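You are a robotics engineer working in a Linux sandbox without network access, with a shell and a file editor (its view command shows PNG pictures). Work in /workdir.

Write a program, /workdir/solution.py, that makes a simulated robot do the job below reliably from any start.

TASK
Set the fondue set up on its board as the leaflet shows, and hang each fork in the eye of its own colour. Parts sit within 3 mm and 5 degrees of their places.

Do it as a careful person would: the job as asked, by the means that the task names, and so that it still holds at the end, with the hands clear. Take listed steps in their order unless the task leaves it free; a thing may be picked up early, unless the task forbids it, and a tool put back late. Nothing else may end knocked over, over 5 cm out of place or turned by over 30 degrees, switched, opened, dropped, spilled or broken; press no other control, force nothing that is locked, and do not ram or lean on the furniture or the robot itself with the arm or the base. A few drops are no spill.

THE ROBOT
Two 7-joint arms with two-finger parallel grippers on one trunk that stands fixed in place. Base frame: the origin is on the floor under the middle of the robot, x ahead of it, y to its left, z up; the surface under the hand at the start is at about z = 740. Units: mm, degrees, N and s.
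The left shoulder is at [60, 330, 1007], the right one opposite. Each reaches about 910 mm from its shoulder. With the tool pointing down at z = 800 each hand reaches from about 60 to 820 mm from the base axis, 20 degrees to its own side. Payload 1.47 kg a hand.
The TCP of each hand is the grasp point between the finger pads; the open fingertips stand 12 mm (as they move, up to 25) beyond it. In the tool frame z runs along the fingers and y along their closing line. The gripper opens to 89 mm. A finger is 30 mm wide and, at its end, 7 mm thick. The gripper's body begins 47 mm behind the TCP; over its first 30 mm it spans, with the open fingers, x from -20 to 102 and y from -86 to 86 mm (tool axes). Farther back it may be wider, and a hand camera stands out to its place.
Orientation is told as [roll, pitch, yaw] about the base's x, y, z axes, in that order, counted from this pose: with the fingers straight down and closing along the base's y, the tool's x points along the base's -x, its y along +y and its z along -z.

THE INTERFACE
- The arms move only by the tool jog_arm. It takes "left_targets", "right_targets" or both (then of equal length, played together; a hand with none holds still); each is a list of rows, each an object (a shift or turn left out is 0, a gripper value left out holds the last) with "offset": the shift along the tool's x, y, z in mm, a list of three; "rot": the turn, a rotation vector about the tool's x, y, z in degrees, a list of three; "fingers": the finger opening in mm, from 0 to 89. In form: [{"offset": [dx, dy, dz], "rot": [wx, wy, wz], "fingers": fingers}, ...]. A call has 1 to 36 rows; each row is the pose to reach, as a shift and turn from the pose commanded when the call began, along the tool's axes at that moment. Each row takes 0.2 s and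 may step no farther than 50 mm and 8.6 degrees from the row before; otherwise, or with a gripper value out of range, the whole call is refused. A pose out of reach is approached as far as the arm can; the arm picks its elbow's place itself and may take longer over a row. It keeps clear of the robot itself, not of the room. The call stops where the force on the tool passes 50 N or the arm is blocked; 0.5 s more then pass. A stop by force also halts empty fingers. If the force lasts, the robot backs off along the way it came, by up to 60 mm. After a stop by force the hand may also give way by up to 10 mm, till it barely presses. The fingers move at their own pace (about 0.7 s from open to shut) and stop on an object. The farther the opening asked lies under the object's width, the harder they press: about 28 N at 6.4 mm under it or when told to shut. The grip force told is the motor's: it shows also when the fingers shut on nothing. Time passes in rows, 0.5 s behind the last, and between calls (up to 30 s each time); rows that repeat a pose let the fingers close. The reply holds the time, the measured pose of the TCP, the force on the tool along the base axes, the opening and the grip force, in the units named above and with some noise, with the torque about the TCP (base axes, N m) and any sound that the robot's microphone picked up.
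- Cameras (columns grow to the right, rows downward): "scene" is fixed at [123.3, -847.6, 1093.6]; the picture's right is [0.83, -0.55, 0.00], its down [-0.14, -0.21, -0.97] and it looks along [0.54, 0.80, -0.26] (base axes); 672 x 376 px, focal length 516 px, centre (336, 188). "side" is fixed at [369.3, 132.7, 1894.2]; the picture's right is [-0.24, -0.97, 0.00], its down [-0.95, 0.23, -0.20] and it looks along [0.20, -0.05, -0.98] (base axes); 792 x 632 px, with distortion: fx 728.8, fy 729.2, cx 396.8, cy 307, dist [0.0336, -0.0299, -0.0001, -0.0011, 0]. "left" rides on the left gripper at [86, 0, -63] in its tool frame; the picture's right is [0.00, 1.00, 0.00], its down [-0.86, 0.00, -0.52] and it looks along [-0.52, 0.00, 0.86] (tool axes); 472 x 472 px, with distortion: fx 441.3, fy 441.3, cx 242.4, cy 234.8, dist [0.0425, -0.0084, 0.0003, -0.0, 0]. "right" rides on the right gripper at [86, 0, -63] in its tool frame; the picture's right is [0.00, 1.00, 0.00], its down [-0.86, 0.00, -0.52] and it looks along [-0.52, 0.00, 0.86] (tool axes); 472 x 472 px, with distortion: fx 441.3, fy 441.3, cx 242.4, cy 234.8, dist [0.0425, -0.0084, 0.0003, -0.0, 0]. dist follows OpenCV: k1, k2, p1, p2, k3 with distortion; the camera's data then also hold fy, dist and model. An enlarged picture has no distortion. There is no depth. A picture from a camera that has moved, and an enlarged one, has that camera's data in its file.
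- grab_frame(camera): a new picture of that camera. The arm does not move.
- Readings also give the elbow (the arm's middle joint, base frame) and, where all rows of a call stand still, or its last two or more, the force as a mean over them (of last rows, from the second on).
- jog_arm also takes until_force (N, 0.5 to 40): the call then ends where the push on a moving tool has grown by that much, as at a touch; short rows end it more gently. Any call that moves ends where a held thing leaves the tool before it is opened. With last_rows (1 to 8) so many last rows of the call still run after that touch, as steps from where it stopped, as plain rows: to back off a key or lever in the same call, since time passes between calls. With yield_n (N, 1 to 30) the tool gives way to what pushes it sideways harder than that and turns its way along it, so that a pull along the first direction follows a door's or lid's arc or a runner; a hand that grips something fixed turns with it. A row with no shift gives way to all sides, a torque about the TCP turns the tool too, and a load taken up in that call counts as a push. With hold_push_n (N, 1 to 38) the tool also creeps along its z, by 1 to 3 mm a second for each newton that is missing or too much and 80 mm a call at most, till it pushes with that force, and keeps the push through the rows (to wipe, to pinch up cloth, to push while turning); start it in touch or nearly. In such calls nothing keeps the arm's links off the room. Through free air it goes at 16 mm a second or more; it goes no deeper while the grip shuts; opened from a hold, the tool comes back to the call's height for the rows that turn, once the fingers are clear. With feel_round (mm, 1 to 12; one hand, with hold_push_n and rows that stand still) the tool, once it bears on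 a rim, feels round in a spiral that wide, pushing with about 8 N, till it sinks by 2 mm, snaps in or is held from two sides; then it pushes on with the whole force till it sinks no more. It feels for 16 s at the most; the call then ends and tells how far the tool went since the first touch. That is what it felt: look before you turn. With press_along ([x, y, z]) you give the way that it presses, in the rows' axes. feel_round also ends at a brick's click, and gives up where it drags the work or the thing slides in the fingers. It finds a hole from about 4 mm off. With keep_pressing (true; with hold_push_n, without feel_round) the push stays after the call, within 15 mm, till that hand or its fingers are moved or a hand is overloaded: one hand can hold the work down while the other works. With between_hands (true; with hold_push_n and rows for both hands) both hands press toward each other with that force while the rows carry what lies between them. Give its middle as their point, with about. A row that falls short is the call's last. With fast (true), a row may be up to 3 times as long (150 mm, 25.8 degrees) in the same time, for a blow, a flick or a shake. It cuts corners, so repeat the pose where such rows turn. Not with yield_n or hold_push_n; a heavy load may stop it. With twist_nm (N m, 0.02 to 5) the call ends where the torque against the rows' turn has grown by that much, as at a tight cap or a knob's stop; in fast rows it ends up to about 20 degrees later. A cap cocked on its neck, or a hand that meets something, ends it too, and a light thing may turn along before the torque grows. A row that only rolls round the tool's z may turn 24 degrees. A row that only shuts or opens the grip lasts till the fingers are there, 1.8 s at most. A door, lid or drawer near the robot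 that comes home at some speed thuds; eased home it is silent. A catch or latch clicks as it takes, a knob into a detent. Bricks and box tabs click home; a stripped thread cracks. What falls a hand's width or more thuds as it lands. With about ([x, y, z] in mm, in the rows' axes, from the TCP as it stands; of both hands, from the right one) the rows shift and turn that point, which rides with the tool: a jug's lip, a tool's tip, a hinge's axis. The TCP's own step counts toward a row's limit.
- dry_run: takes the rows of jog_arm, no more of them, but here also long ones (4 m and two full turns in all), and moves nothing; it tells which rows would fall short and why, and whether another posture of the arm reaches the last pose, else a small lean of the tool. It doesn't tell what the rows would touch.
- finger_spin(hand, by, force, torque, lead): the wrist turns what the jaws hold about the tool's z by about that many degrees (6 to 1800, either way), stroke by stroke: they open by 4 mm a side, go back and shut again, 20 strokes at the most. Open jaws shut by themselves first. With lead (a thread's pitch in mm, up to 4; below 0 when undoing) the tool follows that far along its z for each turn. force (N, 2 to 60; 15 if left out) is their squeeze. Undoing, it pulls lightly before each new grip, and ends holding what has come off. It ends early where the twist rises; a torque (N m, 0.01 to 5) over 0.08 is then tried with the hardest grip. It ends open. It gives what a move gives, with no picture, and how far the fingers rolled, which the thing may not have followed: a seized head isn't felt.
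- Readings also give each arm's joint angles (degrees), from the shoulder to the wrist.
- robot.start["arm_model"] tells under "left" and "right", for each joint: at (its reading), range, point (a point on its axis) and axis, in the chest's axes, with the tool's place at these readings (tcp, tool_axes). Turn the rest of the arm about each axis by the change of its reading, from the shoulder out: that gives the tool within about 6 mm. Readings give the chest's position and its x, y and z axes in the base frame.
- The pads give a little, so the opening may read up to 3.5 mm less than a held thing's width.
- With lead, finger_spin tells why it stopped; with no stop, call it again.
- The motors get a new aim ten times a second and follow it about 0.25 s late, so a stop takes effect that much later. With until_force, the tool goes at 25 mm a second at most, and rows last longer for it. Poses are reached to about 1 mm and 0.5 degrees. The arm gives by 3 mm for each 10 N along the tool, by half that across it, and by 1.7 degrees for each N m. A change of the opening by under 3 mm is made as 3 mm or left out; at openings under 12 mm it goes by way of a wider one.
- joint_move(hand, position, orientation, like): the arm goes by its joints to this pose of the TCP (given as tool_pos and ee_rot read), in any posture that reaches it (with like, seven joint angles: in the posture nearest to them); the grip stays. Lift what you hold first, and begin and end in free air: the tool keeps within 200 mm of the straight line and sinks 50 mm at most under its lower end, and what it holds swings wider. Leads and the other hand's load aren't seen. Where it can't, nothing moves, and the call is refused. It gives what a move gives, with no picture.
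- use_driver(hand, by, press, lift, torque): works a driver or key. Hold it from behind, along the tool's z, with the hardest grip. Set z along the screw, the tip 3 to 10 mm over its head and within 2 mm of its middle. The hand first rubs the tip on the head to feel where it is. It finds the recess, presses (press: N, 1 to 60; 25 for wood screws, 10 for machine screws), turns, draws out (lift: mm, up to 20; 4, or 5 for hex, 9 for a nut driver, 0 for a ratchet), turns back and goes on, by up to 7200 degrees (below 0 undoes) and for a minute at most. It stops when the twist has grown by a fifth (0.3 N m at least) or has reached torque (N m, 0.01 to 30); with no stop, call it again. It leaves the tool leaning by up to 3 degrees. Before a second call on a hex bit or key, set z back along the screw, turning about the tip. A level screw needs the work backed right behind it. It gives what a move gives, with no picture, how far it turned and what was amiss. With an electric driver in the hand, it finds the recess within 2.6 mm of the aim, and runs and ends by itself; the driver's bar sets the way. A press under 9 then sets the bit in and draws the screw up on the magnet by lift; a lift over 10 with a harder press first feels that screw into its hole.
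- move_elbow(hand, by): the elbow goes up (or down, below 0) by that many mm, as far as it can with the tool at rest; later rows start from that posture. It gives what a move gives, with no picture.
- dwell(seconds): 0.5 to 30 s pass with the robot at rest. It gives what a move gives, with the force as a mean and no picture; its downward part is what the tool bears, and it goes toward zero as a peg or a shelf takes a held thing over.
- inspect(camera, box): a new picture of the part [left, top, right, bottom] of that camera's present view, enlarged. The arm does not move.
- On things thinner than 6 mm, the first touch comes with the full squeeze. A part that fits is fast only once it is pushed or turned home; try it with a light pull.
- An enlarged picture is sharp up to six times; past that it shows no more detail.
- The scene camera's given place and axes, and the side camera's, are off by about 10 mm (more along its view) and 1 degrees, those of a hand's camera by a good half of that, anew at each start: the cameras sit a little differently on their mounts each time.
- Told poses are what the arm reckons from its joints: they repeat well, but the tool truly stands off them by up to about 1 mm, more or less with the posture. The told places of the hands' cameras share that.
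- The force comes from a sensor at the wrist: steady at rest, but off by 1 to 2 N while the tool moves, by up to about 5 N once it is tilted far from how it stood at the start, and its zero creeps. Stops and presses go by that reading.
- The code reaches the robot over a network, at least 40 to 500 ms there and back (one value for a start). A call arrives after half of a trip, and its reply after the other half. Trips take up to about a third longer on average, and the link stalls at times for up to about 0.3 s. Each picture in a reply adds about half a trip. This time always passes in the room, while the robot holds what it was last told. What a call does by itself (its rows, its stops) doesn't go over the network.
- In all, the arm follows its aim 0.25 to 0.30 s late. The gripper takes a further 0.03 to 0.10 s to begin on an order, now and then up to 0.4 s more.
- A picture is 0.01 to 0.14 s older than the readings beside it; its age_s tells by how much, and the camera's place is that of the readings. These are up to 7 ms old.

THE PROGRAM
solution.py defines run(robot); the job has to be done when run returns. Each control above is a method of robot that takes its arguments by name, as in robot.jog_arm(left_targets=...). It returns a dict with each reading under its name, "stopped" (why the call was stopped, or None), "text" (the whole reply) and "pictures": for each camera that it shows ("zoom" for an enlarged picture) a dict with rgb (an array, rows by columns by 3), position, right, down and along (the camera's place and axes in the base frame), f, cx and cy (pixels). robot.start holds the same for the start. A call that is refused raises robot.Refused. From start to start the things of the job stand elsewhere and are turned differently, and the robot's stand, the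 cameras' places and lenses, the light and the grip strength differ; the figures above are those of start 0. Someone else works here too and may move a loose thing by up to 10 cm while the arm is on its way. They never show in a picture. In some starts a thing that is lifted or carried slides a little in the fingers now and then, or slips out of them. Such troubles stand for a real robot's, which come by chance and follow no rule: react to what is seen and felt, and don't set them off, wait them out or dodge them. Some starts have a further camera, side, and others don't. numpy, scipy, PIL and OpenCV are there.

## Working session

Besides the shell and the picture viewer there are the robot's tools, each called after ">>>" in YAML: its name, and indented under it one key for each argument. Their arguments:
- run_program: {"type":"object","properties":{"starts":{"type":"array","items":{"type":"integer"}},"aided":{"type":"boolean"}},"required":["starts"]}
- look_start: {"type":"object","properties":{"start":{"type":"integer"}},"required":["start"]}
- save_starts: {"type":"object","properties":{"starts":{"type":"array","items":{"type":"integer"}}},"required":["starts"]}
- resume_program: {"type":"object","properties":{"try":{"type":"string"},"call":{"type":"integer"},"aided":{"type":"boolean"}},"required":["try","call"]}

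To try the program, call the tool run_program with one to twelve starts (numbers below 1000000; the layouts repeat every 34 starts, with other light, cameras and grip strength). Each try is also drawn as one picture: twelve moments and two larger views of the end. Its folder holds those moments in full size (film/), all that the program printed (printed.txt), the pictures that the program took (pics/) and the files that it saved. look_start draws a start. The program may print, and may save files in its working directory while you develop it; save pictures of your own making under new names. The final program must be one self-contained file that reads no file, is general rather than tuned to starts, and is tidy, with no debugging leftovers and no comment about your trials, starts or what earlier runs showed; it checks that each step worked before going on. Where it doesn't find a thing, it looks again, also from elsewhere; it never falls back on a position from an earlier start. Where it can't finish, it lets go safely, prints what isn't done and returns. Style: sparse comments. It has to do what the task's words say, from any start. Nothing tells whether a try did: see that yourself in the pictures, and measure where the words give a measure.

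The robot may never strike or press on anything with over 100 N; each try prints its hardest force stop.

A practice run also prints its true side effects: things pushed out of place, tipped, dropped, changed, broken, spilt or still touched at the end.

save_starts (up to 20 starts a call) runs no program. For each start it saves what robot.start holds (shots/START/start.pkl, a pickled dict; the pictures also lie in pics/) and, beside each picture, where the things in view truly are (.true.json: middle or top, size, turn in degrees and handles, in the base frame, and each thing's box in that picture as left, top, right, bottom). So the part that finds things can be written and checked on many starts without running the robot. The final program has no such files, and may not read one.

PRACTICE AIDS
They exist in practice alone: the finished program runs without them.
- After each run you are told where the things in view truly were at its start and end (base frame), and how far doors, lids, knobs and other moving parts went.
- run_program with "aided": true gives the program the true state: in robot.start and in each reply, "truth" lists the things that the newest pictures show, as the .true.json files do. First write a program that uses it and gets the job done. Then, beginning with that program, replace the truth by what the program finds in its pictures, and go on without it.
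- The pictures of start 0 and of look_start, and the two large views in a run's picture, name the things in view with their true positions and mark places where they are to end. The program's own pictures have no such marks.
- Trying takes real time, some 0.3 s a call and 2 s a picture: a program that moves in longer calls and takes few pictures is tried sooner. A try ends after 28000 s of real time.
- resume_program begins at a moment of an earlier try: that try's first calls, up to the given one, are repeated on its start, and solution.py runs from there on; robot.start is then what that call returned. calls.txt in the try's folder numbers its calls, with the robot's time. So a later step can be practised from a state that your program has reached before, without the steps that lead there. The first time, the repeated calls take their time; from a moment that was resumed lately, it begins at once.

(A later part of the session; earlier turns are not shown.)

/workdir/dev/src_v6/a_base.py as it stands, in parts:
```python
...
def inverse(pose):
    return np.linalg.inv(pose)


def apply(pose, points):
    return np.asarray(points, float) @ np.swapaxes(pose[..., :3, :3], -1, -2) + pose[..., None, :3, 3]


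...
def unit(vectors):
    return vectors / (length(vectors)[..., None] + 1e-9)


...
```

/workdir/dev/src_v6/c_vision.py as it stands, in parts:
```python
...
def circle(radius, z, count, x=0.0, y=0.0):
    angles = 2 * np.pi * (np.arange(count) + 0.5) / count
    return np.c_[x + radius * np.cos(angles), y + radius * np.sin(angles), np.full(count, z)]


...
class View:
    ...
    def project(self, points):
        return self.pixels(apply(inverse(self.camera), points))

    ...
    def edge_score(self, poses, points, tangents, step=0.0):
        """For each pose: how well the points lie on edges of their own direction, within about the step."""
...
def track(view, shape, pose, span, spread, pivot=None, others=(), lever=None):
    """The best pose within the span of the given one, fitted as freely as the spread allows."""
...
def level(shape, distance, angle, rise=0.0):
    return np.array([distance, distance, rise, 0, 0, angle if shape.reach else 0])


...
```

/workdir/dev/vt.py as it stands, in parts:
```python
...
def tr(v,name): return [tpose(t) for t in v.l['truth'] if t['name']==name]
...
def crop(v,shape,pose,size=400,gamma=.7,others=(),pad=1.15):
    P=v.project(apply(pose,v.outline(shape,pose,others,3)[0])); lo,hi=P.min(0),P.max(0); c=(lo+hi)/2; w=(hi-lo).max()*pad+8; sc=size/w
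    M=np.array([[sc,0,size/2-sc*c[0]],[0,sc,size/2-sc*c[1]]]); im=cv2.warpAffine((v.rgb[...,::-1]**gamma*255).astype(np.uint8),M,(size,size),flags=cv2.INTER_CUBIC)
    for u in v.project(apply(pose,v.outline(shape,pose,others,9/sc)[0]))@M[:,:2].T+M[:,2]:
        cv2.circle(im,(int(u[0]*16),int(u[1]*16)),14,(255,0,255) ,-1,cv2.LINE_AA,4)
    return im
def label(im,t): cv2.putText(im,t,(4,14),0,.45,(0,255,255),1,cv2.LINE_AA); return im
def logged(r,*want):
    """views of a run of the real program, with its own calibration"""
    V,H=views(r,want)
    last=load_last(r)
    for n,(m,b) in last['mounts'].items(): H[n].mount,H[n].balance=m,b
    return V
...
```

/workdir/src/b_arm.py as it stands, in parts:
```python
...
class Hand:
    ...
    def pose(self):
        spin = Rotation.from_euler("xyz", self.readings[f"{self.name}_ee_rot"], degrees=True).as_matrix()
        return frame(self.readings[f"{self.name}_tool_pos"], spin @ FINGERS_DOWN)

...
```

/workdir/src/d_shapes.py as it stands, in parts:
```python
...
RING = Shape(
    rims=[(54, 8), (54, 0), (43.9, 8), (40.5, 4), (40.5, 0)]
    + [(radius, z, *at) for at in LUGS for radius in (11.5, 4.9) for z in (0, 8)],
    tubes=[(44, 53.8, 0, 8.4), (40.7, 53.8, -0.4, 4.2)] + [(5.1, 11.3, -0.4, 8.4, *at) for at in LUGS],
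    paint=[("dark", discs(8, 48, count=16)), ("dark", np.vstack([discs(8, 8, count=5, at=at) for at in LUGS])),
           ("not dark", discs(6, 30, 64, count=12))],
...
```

>>> run_program:
  starts: [106,107,108,109,110,111]
  aided: true

```text
start 106: the program ran to its end; ended at 1047 s after 640 calls; force stops 0; side effects: none; picture: runs/031_start106/film.png
truly, at the start (base frame, mm): fondue board middle [572.0, 97.0, 812.0], turned -91.0 degrees; stove leg middle [653.0, -138.0, 785.0], turned -77.0 degrees; stove leg middle [661.0, -177.0, 785.0], turned -77.0 degrees; stove leg middle [670.0, -216.0, 785.0], turned -77.0 degrees; burner bowl middle [387.0, 148.0, 753.0], turned -118.0 degrees; fuel tin middle [375.0, 1.0, 756.0], turned 94.0 degrees; burner cover middle [333.0, -143.0, 747.0], turned 39.0 degrees; burner snuffer middle [457.0, -409.0, 752.0], turned 133.0 degrees; stove ring middle [367.0, 350.0, 756.0], turned -91.0 degrees; fondue pot middle [501.0, 582.0, 775.0], turned 126.0 degrees; splash guard middle [577.0, 375.0, 753.0], turned -95.0 degrees; red fondue fork middle [509.0, -221.0, 761.0], turned -84.0 degrees; yellow fondue fork middle [499.0, -119.0, 761.0], turned -84.0 degrees; green fondue fork middle [516.0, -288.0, 761.0], turned -84.0 degrees; blue fondue fork middle [506.0, -187.0, 761.0], turned -84.0 degrees; white fondue fork middle [502.0, -153.0, 761.0], turned -84.0 degrees
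truly, at the end (base frame, mm): fondue board middle [572.0, 97.0, 812.0], turned -91.0 degrees; stove leg middle [635.0, 157.0, 800.0], turned -56.0 degrees; stove leg middle [542.0, 212.0, 800.0], turned -51.0 degrees; stove leg middle [541.0, 105.0, 800.0], turned -91.0 degrees; burner bowl middle [573.0, 159.0, 773.0], turned -108.0 degrees; fuel tin middle [573.0, 158.0, 780.0], turned 62.0 degrees; burner cover middle [573.0, 158.0, 793.0], turned 80.0 degrees; burner snuffer middle [574.0, 159.0, 806.0], turned -172.0 degrees; stove ring middle [583.0, 158.0, 834.0], turned -91.0 degrees; fondue pot middle [542.0, 158.0, 864.0], turned -91.0 degrees; splash guard middle [573.0, 158.0, 901.0], turned -118.0 degrees; red fondue fork middle [569.0, -39.0, 862.0], turned 54.0 degrees; yellow fondue fork middle [600.0, -22.0, 862.0], turned 87.0 degrees; green fondue fork middle [602.0, 13.0, 862.0], turned 45.0 degrees; blue fondue fork middle [571.0, 33.0, 862.0], turned 60.0 degrees; white fondue fork middle [539.0, 14.0, 862.0], turned 141.0 degrees
[223]   SETBACK look stove_ring in confirm: it is not as it was 0.35/0.88
[261]   SETBACK examine stove_ring in examine: the left hand fell short by 3 mm and 8 degree 0.33/0.84 0.16/0.76 0.42/0.85 0.11/0.78 0.06/0.75 0.14/0.73
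[328]   SETBACK examine stove_ring in find: it is not to be seen 0.15/0.66 0.10/0.59 0.09/0.83 0.07/0.61 0.10/0.69 0.13/0.64
[355]   found stove ring loose rel [-187.1 -221.2  -78. ] lean 0.0 yaw 0.4 err[-0.6  0.2 -0. ] 
[548]    [stopped] left the tool moved [ 0. -0. 85.] gap 0.0
[549]   SETBACK look white_fork in transfer: slip 
[563]   found white fork loose rel [ 173.6  -94.7 -159. ] lean 90.0 yaw 95.0 err[-1.1 -0.5 -0. ] 
[573]   SETBACK look white_fork in pick: the right hand fell short by 37 mm and 1 degr 
[586]   found white fork loose rel [ 173.4  -94.1 -159. ] lean 90.0 yaw 95.6 err[-0.5 -0.3 -0. ] 
The fondue set is up.
rss 495 time 1048

start 107: the program ran to its end; ended at 993 s after 484 calls; force stops 0; side effects: none; picture: runs/031_start107/film.png
truly, at the start (base frame, mm): fondue board middle [579.0, -56.0, 812.0], turned -92.0 degrees; stove leg middle [614.0, -295.0, 785.0], turned -71.0 degrees; stove leg middle [627.0, -333.0, 785.0], turned -71.0 degrees; stove leg middle [640.0, -371.0, 785.0], turned -71.0 degrees; burner bowl middle [396.0, 28.0, 753.0], turned 110.0 degrees; fuel tin middle [398.0, -79.0, 756.0], turned -44.0 degrees; burner cover middle [377.0, -168.0, 747.0], turned -23.0 degrees; burner snuffer middle [389.0, -548.0, 752.0], turned 157.0 degrees; stove ring middle [377.0, 219.0, 756.0], turned -103.0 degrees; fondue pot middle [554.0, 392.0, 775.0], turned 0.0 degrees; splash guard middle [549.0, 197.0, 753.0], turned -101.0 degrees; red fondue fork middle [405.0, -364.0, 761.0], turned -93.0 degrees; yellow fondue fork middle [410.0, -262.0, 761.0], turned -93.0 degrees; green fondue fork middle [401.0, -432.0, 761.0], turned -93.0 degrees; blue fondue fork middle [407.0, -330.0, 761.0],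 turned -93.0 degrees; white fondue fork middle [408.0, -296.0, 761.0], turned -93.0 degrees
truly, at the end (base frame, mm): fondue board middle [579.0, -56.0, 812.0], turned -92.0 degrees; stove leg middle [548.0, -47.0, 800.0], turned -104.0 degrees; stove leg middle [552.0, 60.0, 800.0], turned -33.0 degrees; stove leg middle [643.0, 4.0, 800.0], turned -37.0 degrees; burner bowl middle [581.0, 5.0, 773.0], turned 120.0 degrees; fuel tin middle [581.0, 5.0, 780.0], turned -26.0 degrees; burner cover middle [581.0, 5.0, 793.0], turned -58.0 degrees; burner snuffer middle [581.0, 6.0, 806.0], turned -145.0 degrees; stove ring middle [591.0, 5.0, 834.0], turned -92.0 degrees; fondue pot middle [550.0, 4.0, 864.0], turned -91.0 degrees; splash guard middle [582.0, 5.0, 901.0], turned -58.0 degrees; red fondue fork middle [574.0, -192.0, 862.0], turned 120.0 degrees; yellow fondue fork middle [606.0, -176.0, 862.0], turned 91.0 degrees; green fondue fork middle [607.0, -140.0, 862.0], turned 124.0 degrees; blue fondue fork middle [577.0, -119.0, 862.0], turned 112.0 degrees; white fondue fork middle [545.0, -137.0, 862.0], turned 96.0 degrees
[134]   SETBACK look snuffer in pick: the fingers closed to 0 mm 
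[149]   found snuffer loose rel [ 507.4 -160.2  -54. ] lean 0.0 yaw 92.4 err[ 0.2 -0.  -0. ] 
The fondue set is up.
rss 492 time 993

start 108: the program ran to its end; ended at 1035 s after 477 calls; force stops 0; side effects: none; picture: runs/031_start108/film.png
truly, at the start (base frame, mm): fondue board middle [677.0, 96.0, 812.0], turned -91.0 degrees; stove leg middle [742.0, -132.0, 785.0], turned -113.0 degrees; stove leg middle [726.0, -169.0, 785.0], turned -113.0 degrees; stove leg middle [710.0, -205.0, 785.0], turned -113.0 degrees; burner bowl middle [523.0, 19.0, 753.0], turned 76.0 degrees; fuel tin middle [507.0, 105.0, 756.0], turned -151.0 degrees; burner cover middle [410.0, -15.0, 747.0], turned 71.0 degrees; burner snuffer middle [776.0, -358.0, 752.0], turned -4.0 degrees; stove ring middle [484.0, 340.0, 756.0], turned -87.0 degrees; fondue pot middle [494.0, 562.0, 775.0], turned 171.0 degrees; splash guard middle [722.0, 380.0, 753.0], turned -86.0 degrees; red fondue fork middle [549.0, -231.0, 761.0], turned -85.0 degrees; yellow fondue fork middle [540.0, -130.0, 761.0], turned -85.0 degrees; green fondue fork middle [554.0, -299.0, 761.0], turned -85.0 degrees; blue fondue fork middle [546.0, -197.0, 761.0], turned -85.0 degrees; white fondue fork middle [543.0, -163.0, 761.0], turned -85.0 degrees
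truly, at the end (base frame, mm): fondue board middle [677.0, 96.0, 812.0], turned -91.0 degrees; stove leg middle [648.0, 213.0, 800.0], turned -57.0 degrees; stove leg middle [646.0, 105.0, 800.0], turned -119.0 degrees; stove leg middle [740.0, 157.0, 800.0], turned -87.0 degrees; burner bowl middle [679.0, 158.0, 773.0], turned 65.0 degrees; fuel tin middle [678.0, 158.0, 780.0], turned -140.0 degrees; burner cover middle [678.0, 159.0, 793.0], turned 62.0 degrees; burner snuffer middle [678.0, 159.0, 806.0], turned 36.0 degrees; stove ring middle [688.0, 158.0, 834.0], turned -91.0 degrees; fondue pot middle [647.0, 158.0, 864.0], turned -90.0 degrees; splash guard middle [678.0, 159.0, 901.0], turned -106.0 degrees; red fondue fork middle [676.0, -39.0, 862.0], turned 74.0 degrees; yellow fondue fork middle [707.0, -23.0, 862.0], turned 92.0 degrees; green fondue fork middle [706.0, 14.0, 862.0], turned 49.0 degrees; blue fondue fork middle [676.0, 33.0, 862.0], turned 49.0 degrees; white fondue fork middle [645.0, 15.0, 862.0], turned 47.0 degrees
[106]    [stopped] left the tool moved [165.  85.  60.] gap 0.0
[107]   SETBACK look burner_cover in transfer: slip 
[122]   found burner cover loose rel [ 103.6 -125.7  -46. ] lean 0.0 yaw 90.8 err[-0.   0.9  0. ] 
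[214]    [stopped] left the tool moved [-110.  221.   82.] gap 0.0
[215]   SETBACK look leg_3 in transfer: slip 
[241]   found leg 3 loose rel [ 83.8 -43.6   0. ] lean 0.0 yaw 90.0 err[0.6 0.3 0. ] 
The fondue set is up.
rss 500 time 1034

start 109: the program ran to its end; ended at 806 s after 446 calls; force stops 0; side effects: none; picture: runs/031_start109/film.png
truly, at the start (base frame, mm): fondue board middle [657.0, -5.0, 812.0], turned -89.0 degrees; stove leg middle [704.0, -238.0, 785.0], turned -67.0 degrees; stove leg middle [720.0, -275.0, 785.0], turned -67.0 degrees; stove leg middle [736.0, -312.0, 785.0], turned -67.0 degrees; burner bowl middle [441.0, 37.0, 753.0], turned 0.0 degrees; fuel tin middle [455.0, -165.0, 756.0], turned -128.0 degrees; burner cover middle [433.0, -63.0, 747.0], turned -149.0 degrees; burner snuffer middle [894.0, -239.0, 752.0], turned -16.0 degrees; stove ring middle [508.0, 256.0, 756.0], turned -97.0 degrees; fondue pot middle [751.0, 465.0, 775.0], turned -43.0 degrees; splash guard middle [698.0, 251.0, 753.0], turned -89.0 degrees; red fondue fork middle [553.0, -361.0, 761.0], turned -91.0 degrees; yellow fondue fork middle [555.0, -259.0, 761.0], turned -91.0 degrees; green fondue fork middle [551.0, -429.0, 761.0], turned -91.0 degrees; blue fondue fork middle [554.0, -327.0, 761.0], turned -91.0 degrees; white fondue fork middle [555.0, -293.0, 761.0], turned -91.0 degrees
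truly, at the end (base frame, mm): fondue board middle [657.0, -5.0, 812.0], turned -89.0 degrees; stove leg middle [626.0, 3.0, 800.0], turned -75.0 degrees; stove leg middle [625.0, 110.0, 800.0], turned -33.0 degrees; stove leg middle [718.0, 58.0, 800.0], turned -59.0 degrees; burner bowl middle [656.0, 57.0, 773.0], turned 13.0 degrees; fuel tin middle [657.0, 56.0, 780.0], turned -102.0 degrees; burner cover middle [656.0, 57.0, 793.0], turned -127.0 degrees; burner snuffer middle [656.0, 58.0, 806.0], turned 11.0 degrees; stove ring middle [666.0, 57.0, 834.0], turned -89.0 degrees; fondue pot middle [626.0, 56.0, 864.0], turned -89.0 degrees; splash guard middle [657.0, 56.0, 901.0], turned -106.0 degrees; red fondue fork middle [658.0, -141.0, 862.0], turned 92.0 degrees; yellow fondue fork middle [689.0, -122.0, 862.0], turned 123.0 degrees; green fondue fork middle [690.0, -87.0, 862.0], turned 96.0 degrees; blue fondue fork middle [658.0, -68.0, 862.0], turned 114.0 degrees; white fondue fork middle [627.0, -86.0, 862.0], turned 128.0 degrees
The fondue set is up.
rss 485 time 806

start 110: the program ran to its end; ended at 761 s after 448 calls; force stops 0; side effects: none; picture: runs/031_start110/film.png
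truly, at the start (base frame, mm): fondue board middle [610.0, -100.0, 812.0], turned -90.0 degrees; stove leg middle [677.0, -316.0, 785.0], turned -88.0 degrees; stove leg middle [679.0, -356.0, 785.0], turned -88.0 degrees; stove leg middle [681.0, -396.0, 785.0], turned -88.0 degrees; burner bowl middle [434.0, -168.0, 753.0], turned -147.0 degrees; fuel tin middle [414.0, -256.0, 756.0], turned 55.0 degrees; burner cover middle [406.0, -53.0, 747.0], turned 62.0 degrees; burner snuffer middle [705.0, -504.0, 752.0], turned 46.0 degrees; stove ring middle [454.0, 153.0, 756.0], turned -108.0 degrees; fondue pot middle [678.0, 395.0, 775.0], turned 93.0 degrees; splash guard middle [640.0, 168.0, 753.0], turned -99.0 degrees; red fondue fork middle [518.0, -477.0, 761.0], turned -94.0 degrees; yellow fondue fork middle [525.0, -375.0, 761.0], turned -94.0 degrees; green fondue fork middle [513.0, -545.0, 761.0], turned -94.0 degrees; blue fondue fork middle [520.0, -443.0, 761.0], turned -94.0 degrees; white fondue fork middle [522.0, -409.0, 761.0], turned -94.0 degrees
truly, at the end (base frame, mm): fondue board middle [610.0, -100.0, 812.0], turned -90.0 degrees; stove leg middle [579.0, -92.0, 800.0], turned -95.0 degrees; stove leg middle [579.0, 16.0, 800.0], turned -51.0 degrees; stove leg middle [672.0, -38.0, 800.0], turned -56.0 degrees; burner bowl middle [610.0, -37.0, 773.0], turned -158.0 degrees; fuel tin middle [611.0, -38.0, 780.0], turned 80.0 degrees; burner cover middle [610.0, -37.0, 793.0], turned 75.0 degrees; burner snuffer middle [610.0, -36.0, 806.0], turned 149.0 degrees; stove ring middle [620.0, -38.0, 834.0], turned -90.0 degrees; fondue pot middle [579.0, -40.0, 864.0], turned -89.0 degrees; splash guard middle [612.0, -38.0, 901.0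], turned -117.0 degrees; red fondue fork middle [609.0, -237.0, 862.0], turned 85.0 degrees; yellow fondue fork middle [641.0, -218.0, 862.0], turned 86.0 degrees; green fondue fork middle [642.0, -183.0, 862.0], turned 89.0 degrees; blue fondue fork middle [611.0, -165.0, 862.0], turned 92.0 degrees; white fondue fork middle [580.0, -183.0, 862.0], turned 91.0 degrees
The fondue set is up.
rss 500 time 761

start 111: the program ran to its end; ended at 914 s after 458 calls; force stops 0; side effects: none; picture: runs/031_start111/film.png
truly, at the start (base frame, mm): fondue board middle [646.0, -11.0, 812.0], turned -92.0 degrees; stove leg middle [738.0, -238.0, 785.0], turned -92.0 degrees; stove leg middle [736.0, -278.0, 785.0], turned -92.0 degrees; stove leg middle [735.0, -318.0, 785.0], turned -92.0 degrees; burner bowl middle [497.0, 100.0, 753.0], turned 159.0 degrees; fuel tin middle [512.0, -105.0, 756.0], turned -98.0 degrees; burner cover middle [427.0, -103.0, 747.0], turned 157.0 degrees; burner snuffer middle [607.0, -467.0, 752.0], turned 34.0 degrees; stove ring middle [510.0, 244.0, 756.0], turned -79.0 degrees; fondue pot middle [706.0, 444.0, 775.0], turned 101.0 degrees; splash guard middle [733.0, 261.0, 753.0], turned -83.0 degrees; red fondue fork middle [499.0, -324.0, 761.0], turned -80.0 degrees; yellow fondue fork middle [481.0, -223.0, 761.0], turned -80.0 degrees; green fondue fork middle [511.0, -391.0, 761.0], turned -80.0 degrees; blue fondue fork middle [493.0, -290.0, 761.0], turned -80.0 degrees; white fondue fork middle [487.0, -257.0, 761.0], turned -80.0 degrees
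truly, at the end (base frame, mm): fondue board middle [646.0, -11.0, 812.0], turned -92.0 degrees; stove leg middle [615.0, -2.0, 800.0], turned -129.0 degrees; stove leg middle [619.0, 106.0, 800.0], turned -59.0 degrees; stove leg middle [710.0, 48.0, 800.0], turned -63.0 degrees; burner bowl middle [648.0, 51.0, 773.0], turned 162.0 degrees; fuel tin middle [649.0, 50.0, 780.0], turned -79.0 degrees; burner cover middle [649.0, 51.0, 793.0], turned -180.0 degrees; burner snuffer middle [649.0, 51.0, 806.0], turned 81.0 degrees; stove ring middle [658.0, 50.0, 834.0], turned -92.0 degrees; fondue pot middle [617.0, 51.0, 864.0], turned -92.0 degrees; splash guard middle [648.0, 50.0, 901.0], turned -102.0 degrees; red fondue fork middle [640.0, -148.0, 862.0], turned 123.0 degrees; yellow fondue fork middle [673.0, -130.0, 862.0], turned 108.0 degrees; green fondue fork middle [673.0, -95.0, 862.0], turned 96.0 degrees; blue fondue fork middle [642.0, -75.0, 862.0], turned 129.0 degrees; white fondue fork middle [611.0, -92.0, 862.0], turned 128.0 degrees
The fondue set is up.
rss 491 time 914
```

```bash
cd /workdir; awk -F'[][ ]' '$2>=210 && $2<=380' runs/031_start106/out.txt | cut -c1-170; cd dev; cat > a6.py <<'EOF'
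from vt import *
V=[v for v in logged('../runs/031_start106') if 215<v.l['call']<362 and ('look' in v.tag or 'examine' in v.tag)]
ims=[]
for v in V:
    P=tr(v,'stove ring')
    if not P: continue
    s=track(v,RING,P[0],level(RING,3,2),level(RING,2,2))
    if s.share<.5: continue
    ims.append(label(crop(v,RING,s.pose,380,.55),'%d %s %.2f %.2f'%(v.l['call'],v.tag[:4],s.edges,s.paint)))
ims=ims[:8]
while len(ims)%4: ims.append(0*ims[0])
cv2.imwrite('m.png',np.vstack([np.hstack(ims[i:i+4]) for i in range(0,len(ims),4)]))
EOF
OMP_NUM_THREADS=1 python a6.py
```

```text
[210 372s]   sight 0.69/0.69 0.68/0.73 0.77/1.00 held moved [ 0.  -0.1  0.5 -0.2 -0.1 -0. ]  board [ 0.1 -0.1] 0.1 err[-0.8 -1.1 -0. ]
[212 374s]   sight 0.72/0.68 0.69/0.70 0.65/1.00 held moved [ 0.1 -0.   0.1 -0.  -0.1  0. ]  board [0.2 0.4] 0.1 err[-0.6 -0.6  0. ]
[214 380s]   lower 0.8 [-0.2, 0.1, 0.5]
[217 383s]   verify leg 3 True 0.76/1.00 0.70/0.83 0.70/0.83 [-0.1 -0.   0. ] err[-0.1  0.1 -0. ]
[217 383s] stove ring left tilt 0 margin 11
[221 388s]   confirm 0.43/0.91 err[-0.4 -0.   0. ]
[223 391s]   SETBACK look stove_ring in confirm: it is not as it was 0.35/0.88
[261 421s]   SETBACK examine stove_ring in examine: the left hand fell short by 3 mm and 8 degree 0.33/0.84 0.16/0.76 0.42/0.85 0.11/0.78 0.06/0.75 0.14/0.73
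[328 526s]   SETBACK examine stove_ring in find: it is not to be seen 0.15/0.66 0.10/0.59 0.09/0.83 0.07/0.61 0.10/0.69 0.13/0.64
[355 561s]   examine stove ring 3 [357. 351. 758.] e0.67 p0.92 lean 0 err[-0.6  0.2 -0. ] 
[355 561s]   found stove ring loose rel [-187.1 -221.2  -78. ] lean 0.0 yaw 0.4 err[-0.6  0.2 -0. ] 
[355 561s] stove ring left tilt 0 margin 27
[359 571s]   confirm 0.58/0.94 err[-0.4  0.1 -0. ]
[361 573s]   confirm 0.47/0.92 err[-0.4  0.1 -0. ]
[364 578s]   picked gap 14.1 force 21.7
[368 586s]   sight 0.49/0.94 0.51/0.93 0.56/1.00 held moved [ 0.1  0.2 -5.2  2.3  2.8 -0.4] SLID board [-0.2 -0.3] -0.2 err[-1.7 -1.4  0. ]
[370 588s]   sight 0.46/0.96 0.47/0.96 0.52/1.00 held moved [ 0.1  0.1 -0.2  0.1 -0.1  0.1]  board [-0.3 -0.3] -0.2 err[-1.8 -1.4  0. ]
[372 594s]   lower 0.6 [-0.1, 0.0, -2.0]
[375 597s]   verify stove ring True 0.69/1.00 0.62/0.86 0.63/0.86 [-0.   0.2  0. ] err[ 0.1 -0.2 -0. ]
[375 597s] pot left tilt 10 margin 30
[380 604s]   confirm 0.94/0.77 err[-0.5  0.1 -0. ]
```

View /workdir/dev/m.png

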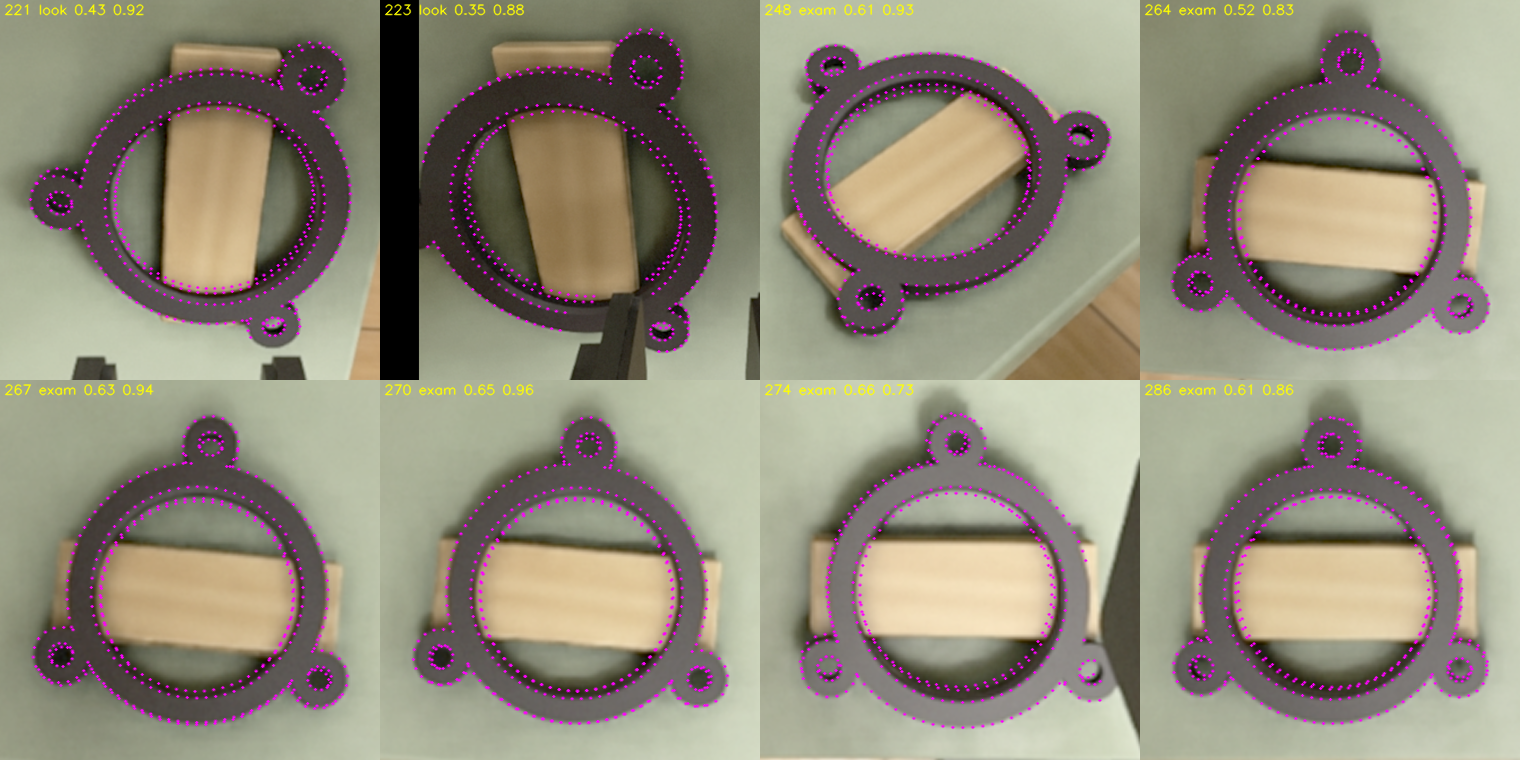

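```bash
cd /workdir/dev; cat > a7.py <<'EOF'
from vt import *
import glob
OUT=replace(RING,rims=[r for r in RING.rims if r[0]>50 or len(r)>2])
R=np.arange(38,57,.25); Z=np.arange(-3,12,.5); M=np.zeros((2,len(Z),len(R))); n=0; ims=[]
for r in sorted(glob.glob('../runs/03*_*')+glob.glob('../runs/029_*')):
    for v in logged(r,'look stove_ring'):
        P=tr(v,'stove ring')
        if not P or abs(P[0][2,3]-752)>.6: continue
        s=track(v,OUT,P[0],level(RING,3,2),(2,2,1,0,0,2)); eye=(inverse(s.pose)@v.camera)[:3,3]
        if s.edges<.45: continue
        n+=1; C=circle(1,0,120); far=(C[:,:2]@unit(eye[:2]))<-.5; near=(C[:,:2]@unit(eye[:2]))>.5
        for k,m in enumerate((far,near)):
            T=np.cross((0,0,1),C[m])
            for i,z in enumerate(Z):
                for j,rad in enumerate(R): M[k,i,j]+=v.edge_score(s.pose[None],C[m]*rad+(0,0,z),T)[0]
        if n%6==1 and len(ims)<3: 
            c=v.project(apply(s.pose,[np.r_[-44*unit(eye[:2]),4]]))[0].astype(int); ims.append(cv2.resize((v.rgb[max(0,c[1]-50):c[1]+50,max(0,c[0]-50):c[0]+50,::-1]**.5*255).astype(np.uint8),(456,456),interpolation=cv2.INTER_CUBIC))
M/=n; print(n)
o=[cv2.applyColorMap(cv2.resize(np.uint8(np.clip(m[::-1],0,1)*255),None,fx=9,fy=18,interpolation=cv2.INTER_NEAREST),cv2.COLORMAP_JET) for m in M]
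for im in o:
    for rad in range(38,57,2): cv2.putText(im,str(rad),(int((rad-38)*36),12),0,.45,(255,255,255),1)
    for z in range(-2,12,2): cv2.putText(im,str(z),(0,int((11.5-z)*36+13)),0,.45,(255,255,255),1)
cv2.imwrite('m.png',np.vstack([np.hstack(o),np.hstack(ims)]))
EOF
OMP_NUM_THREADS=1 python a7.py
```

```text
38
```

View /workdir/dev/m.png

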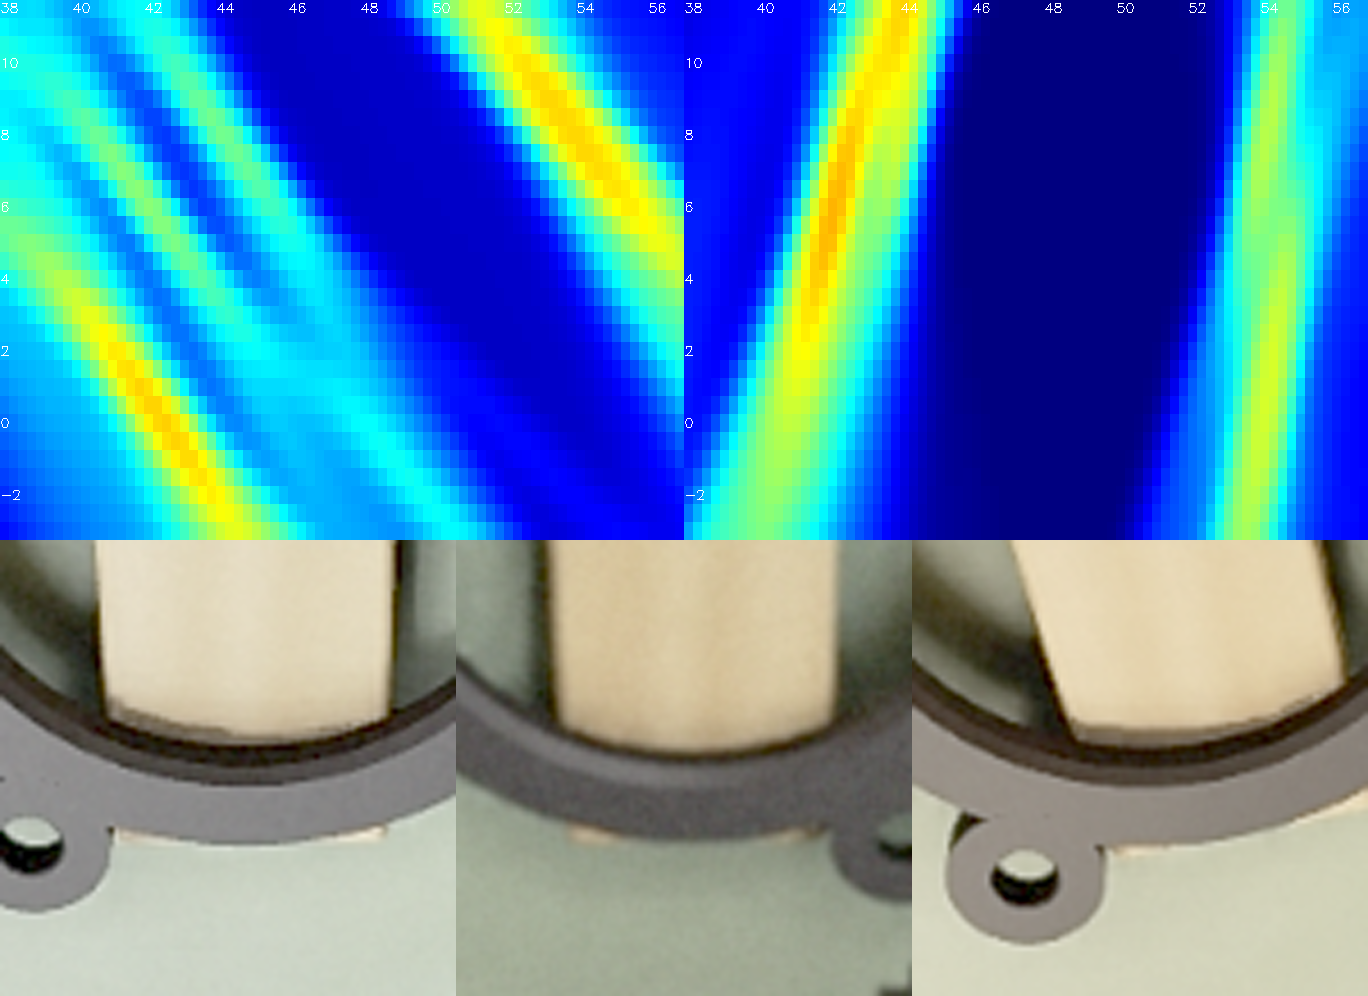

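```bash
cd /workdir; ls; ls src dev; wc -l src/*; cat build.sh
```

```text
build.sh
dev
pics
runs
shots
solution.py
src
start0
dev:
a1.py
a2.py
a3.py
a3.txt
a4.py
a5.py
a5a.txt
a5b.txt
a6.py
a7.py
cal.pkl
cal_009_start30.pkl
cal_011_start2.pkl
cal_011_start22.pkl
cal_011_start3.pkl
cal_011_start4.pkl
cal_011_start6.pkl
cal_011_start8.pkl
chk.py
forks.pkl
forks2.pkl
forks2s.pkl
forkss.pkl
g0.py
g1.npy
g1.py
g2.py
g3.py
held.pkl
hook.py
kin0.py
kin1.py
leaf.py
lg.py
m.png
m1.png
mont.py
o1.txt
o17.txt
o18.txt
o2.txt
potc.pkl
potp.pkl
potviews.pkl
rodsA.pkl
rodsA_s.pkl
rodsB.pkl
rodsB_s.pkl
s1.py
s2.py
s3.py
s4.py
s5.py
s6.py
showlog.py
solution_025.py
src_v1
src_v2
src_v3
src_v4
src_v5
src_v6
t10.py
t11.py
t6.py
t7.py
t7a.txt
t7b.txt
t8.py
t8a.txt
t9.py
v0.py
v1.py
v10.py
v11.py
v12.py
v13.py
v14.py
v15.py
v16.py
v17.py
v18.py
v19.py
v2.py
v3.py
v4.py
v5.py
v6.py
v7.py
v8.out
v8.py
v9.py
vt.py
w1.py
w10.py
w11.pkl
w11.py
w11a.txt
w12.py
w13.py
w13a.txt
w14.py
w15.py
w16.py
w17.py
w18.py
w19.py
w2.py
w3.py
w4.py
w5.py
w6.py
w7.py
w8.py
w9.py
x1.py
x10.py
x11.py
x12.py
x13.py
x14.py
x2.py
x3.py
x4.py
x5.py
x6.py
x7.py
x8.py
x9.py
xbase.py
y1.py
y10.py
y11.py
y12.py
y13.py
y14.py
y15.py
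y16.py
y17.py
y18.py
y19.py
y2.py
y20.py
y21.py
y22.py
y3.py
y4.py
y5.py
y6.py
y7.py
y8.py
y9.py
z1.py
z2.py

src:
a_base.py
b_arm.py
c_vision.py
d_shapes.py
e_things.py
f_job.py
   135 src/a_base.py
   375 src/b_arm.py
   471 src/c_vision.py
   121 src/d_shapes.py
   210 src/e_things.py
   748 src/f_job.py
  2060 total
#!/bin/bash
cd /workdir; cat src/a_base.py src/b_arm.py src/c_vision.py src/d_shapes.py src/e_things.py src/f_job.py > solution.py
[ "$1" = dev ] && cat dev/hook.py >> solution.py
python -c "import solution"
```

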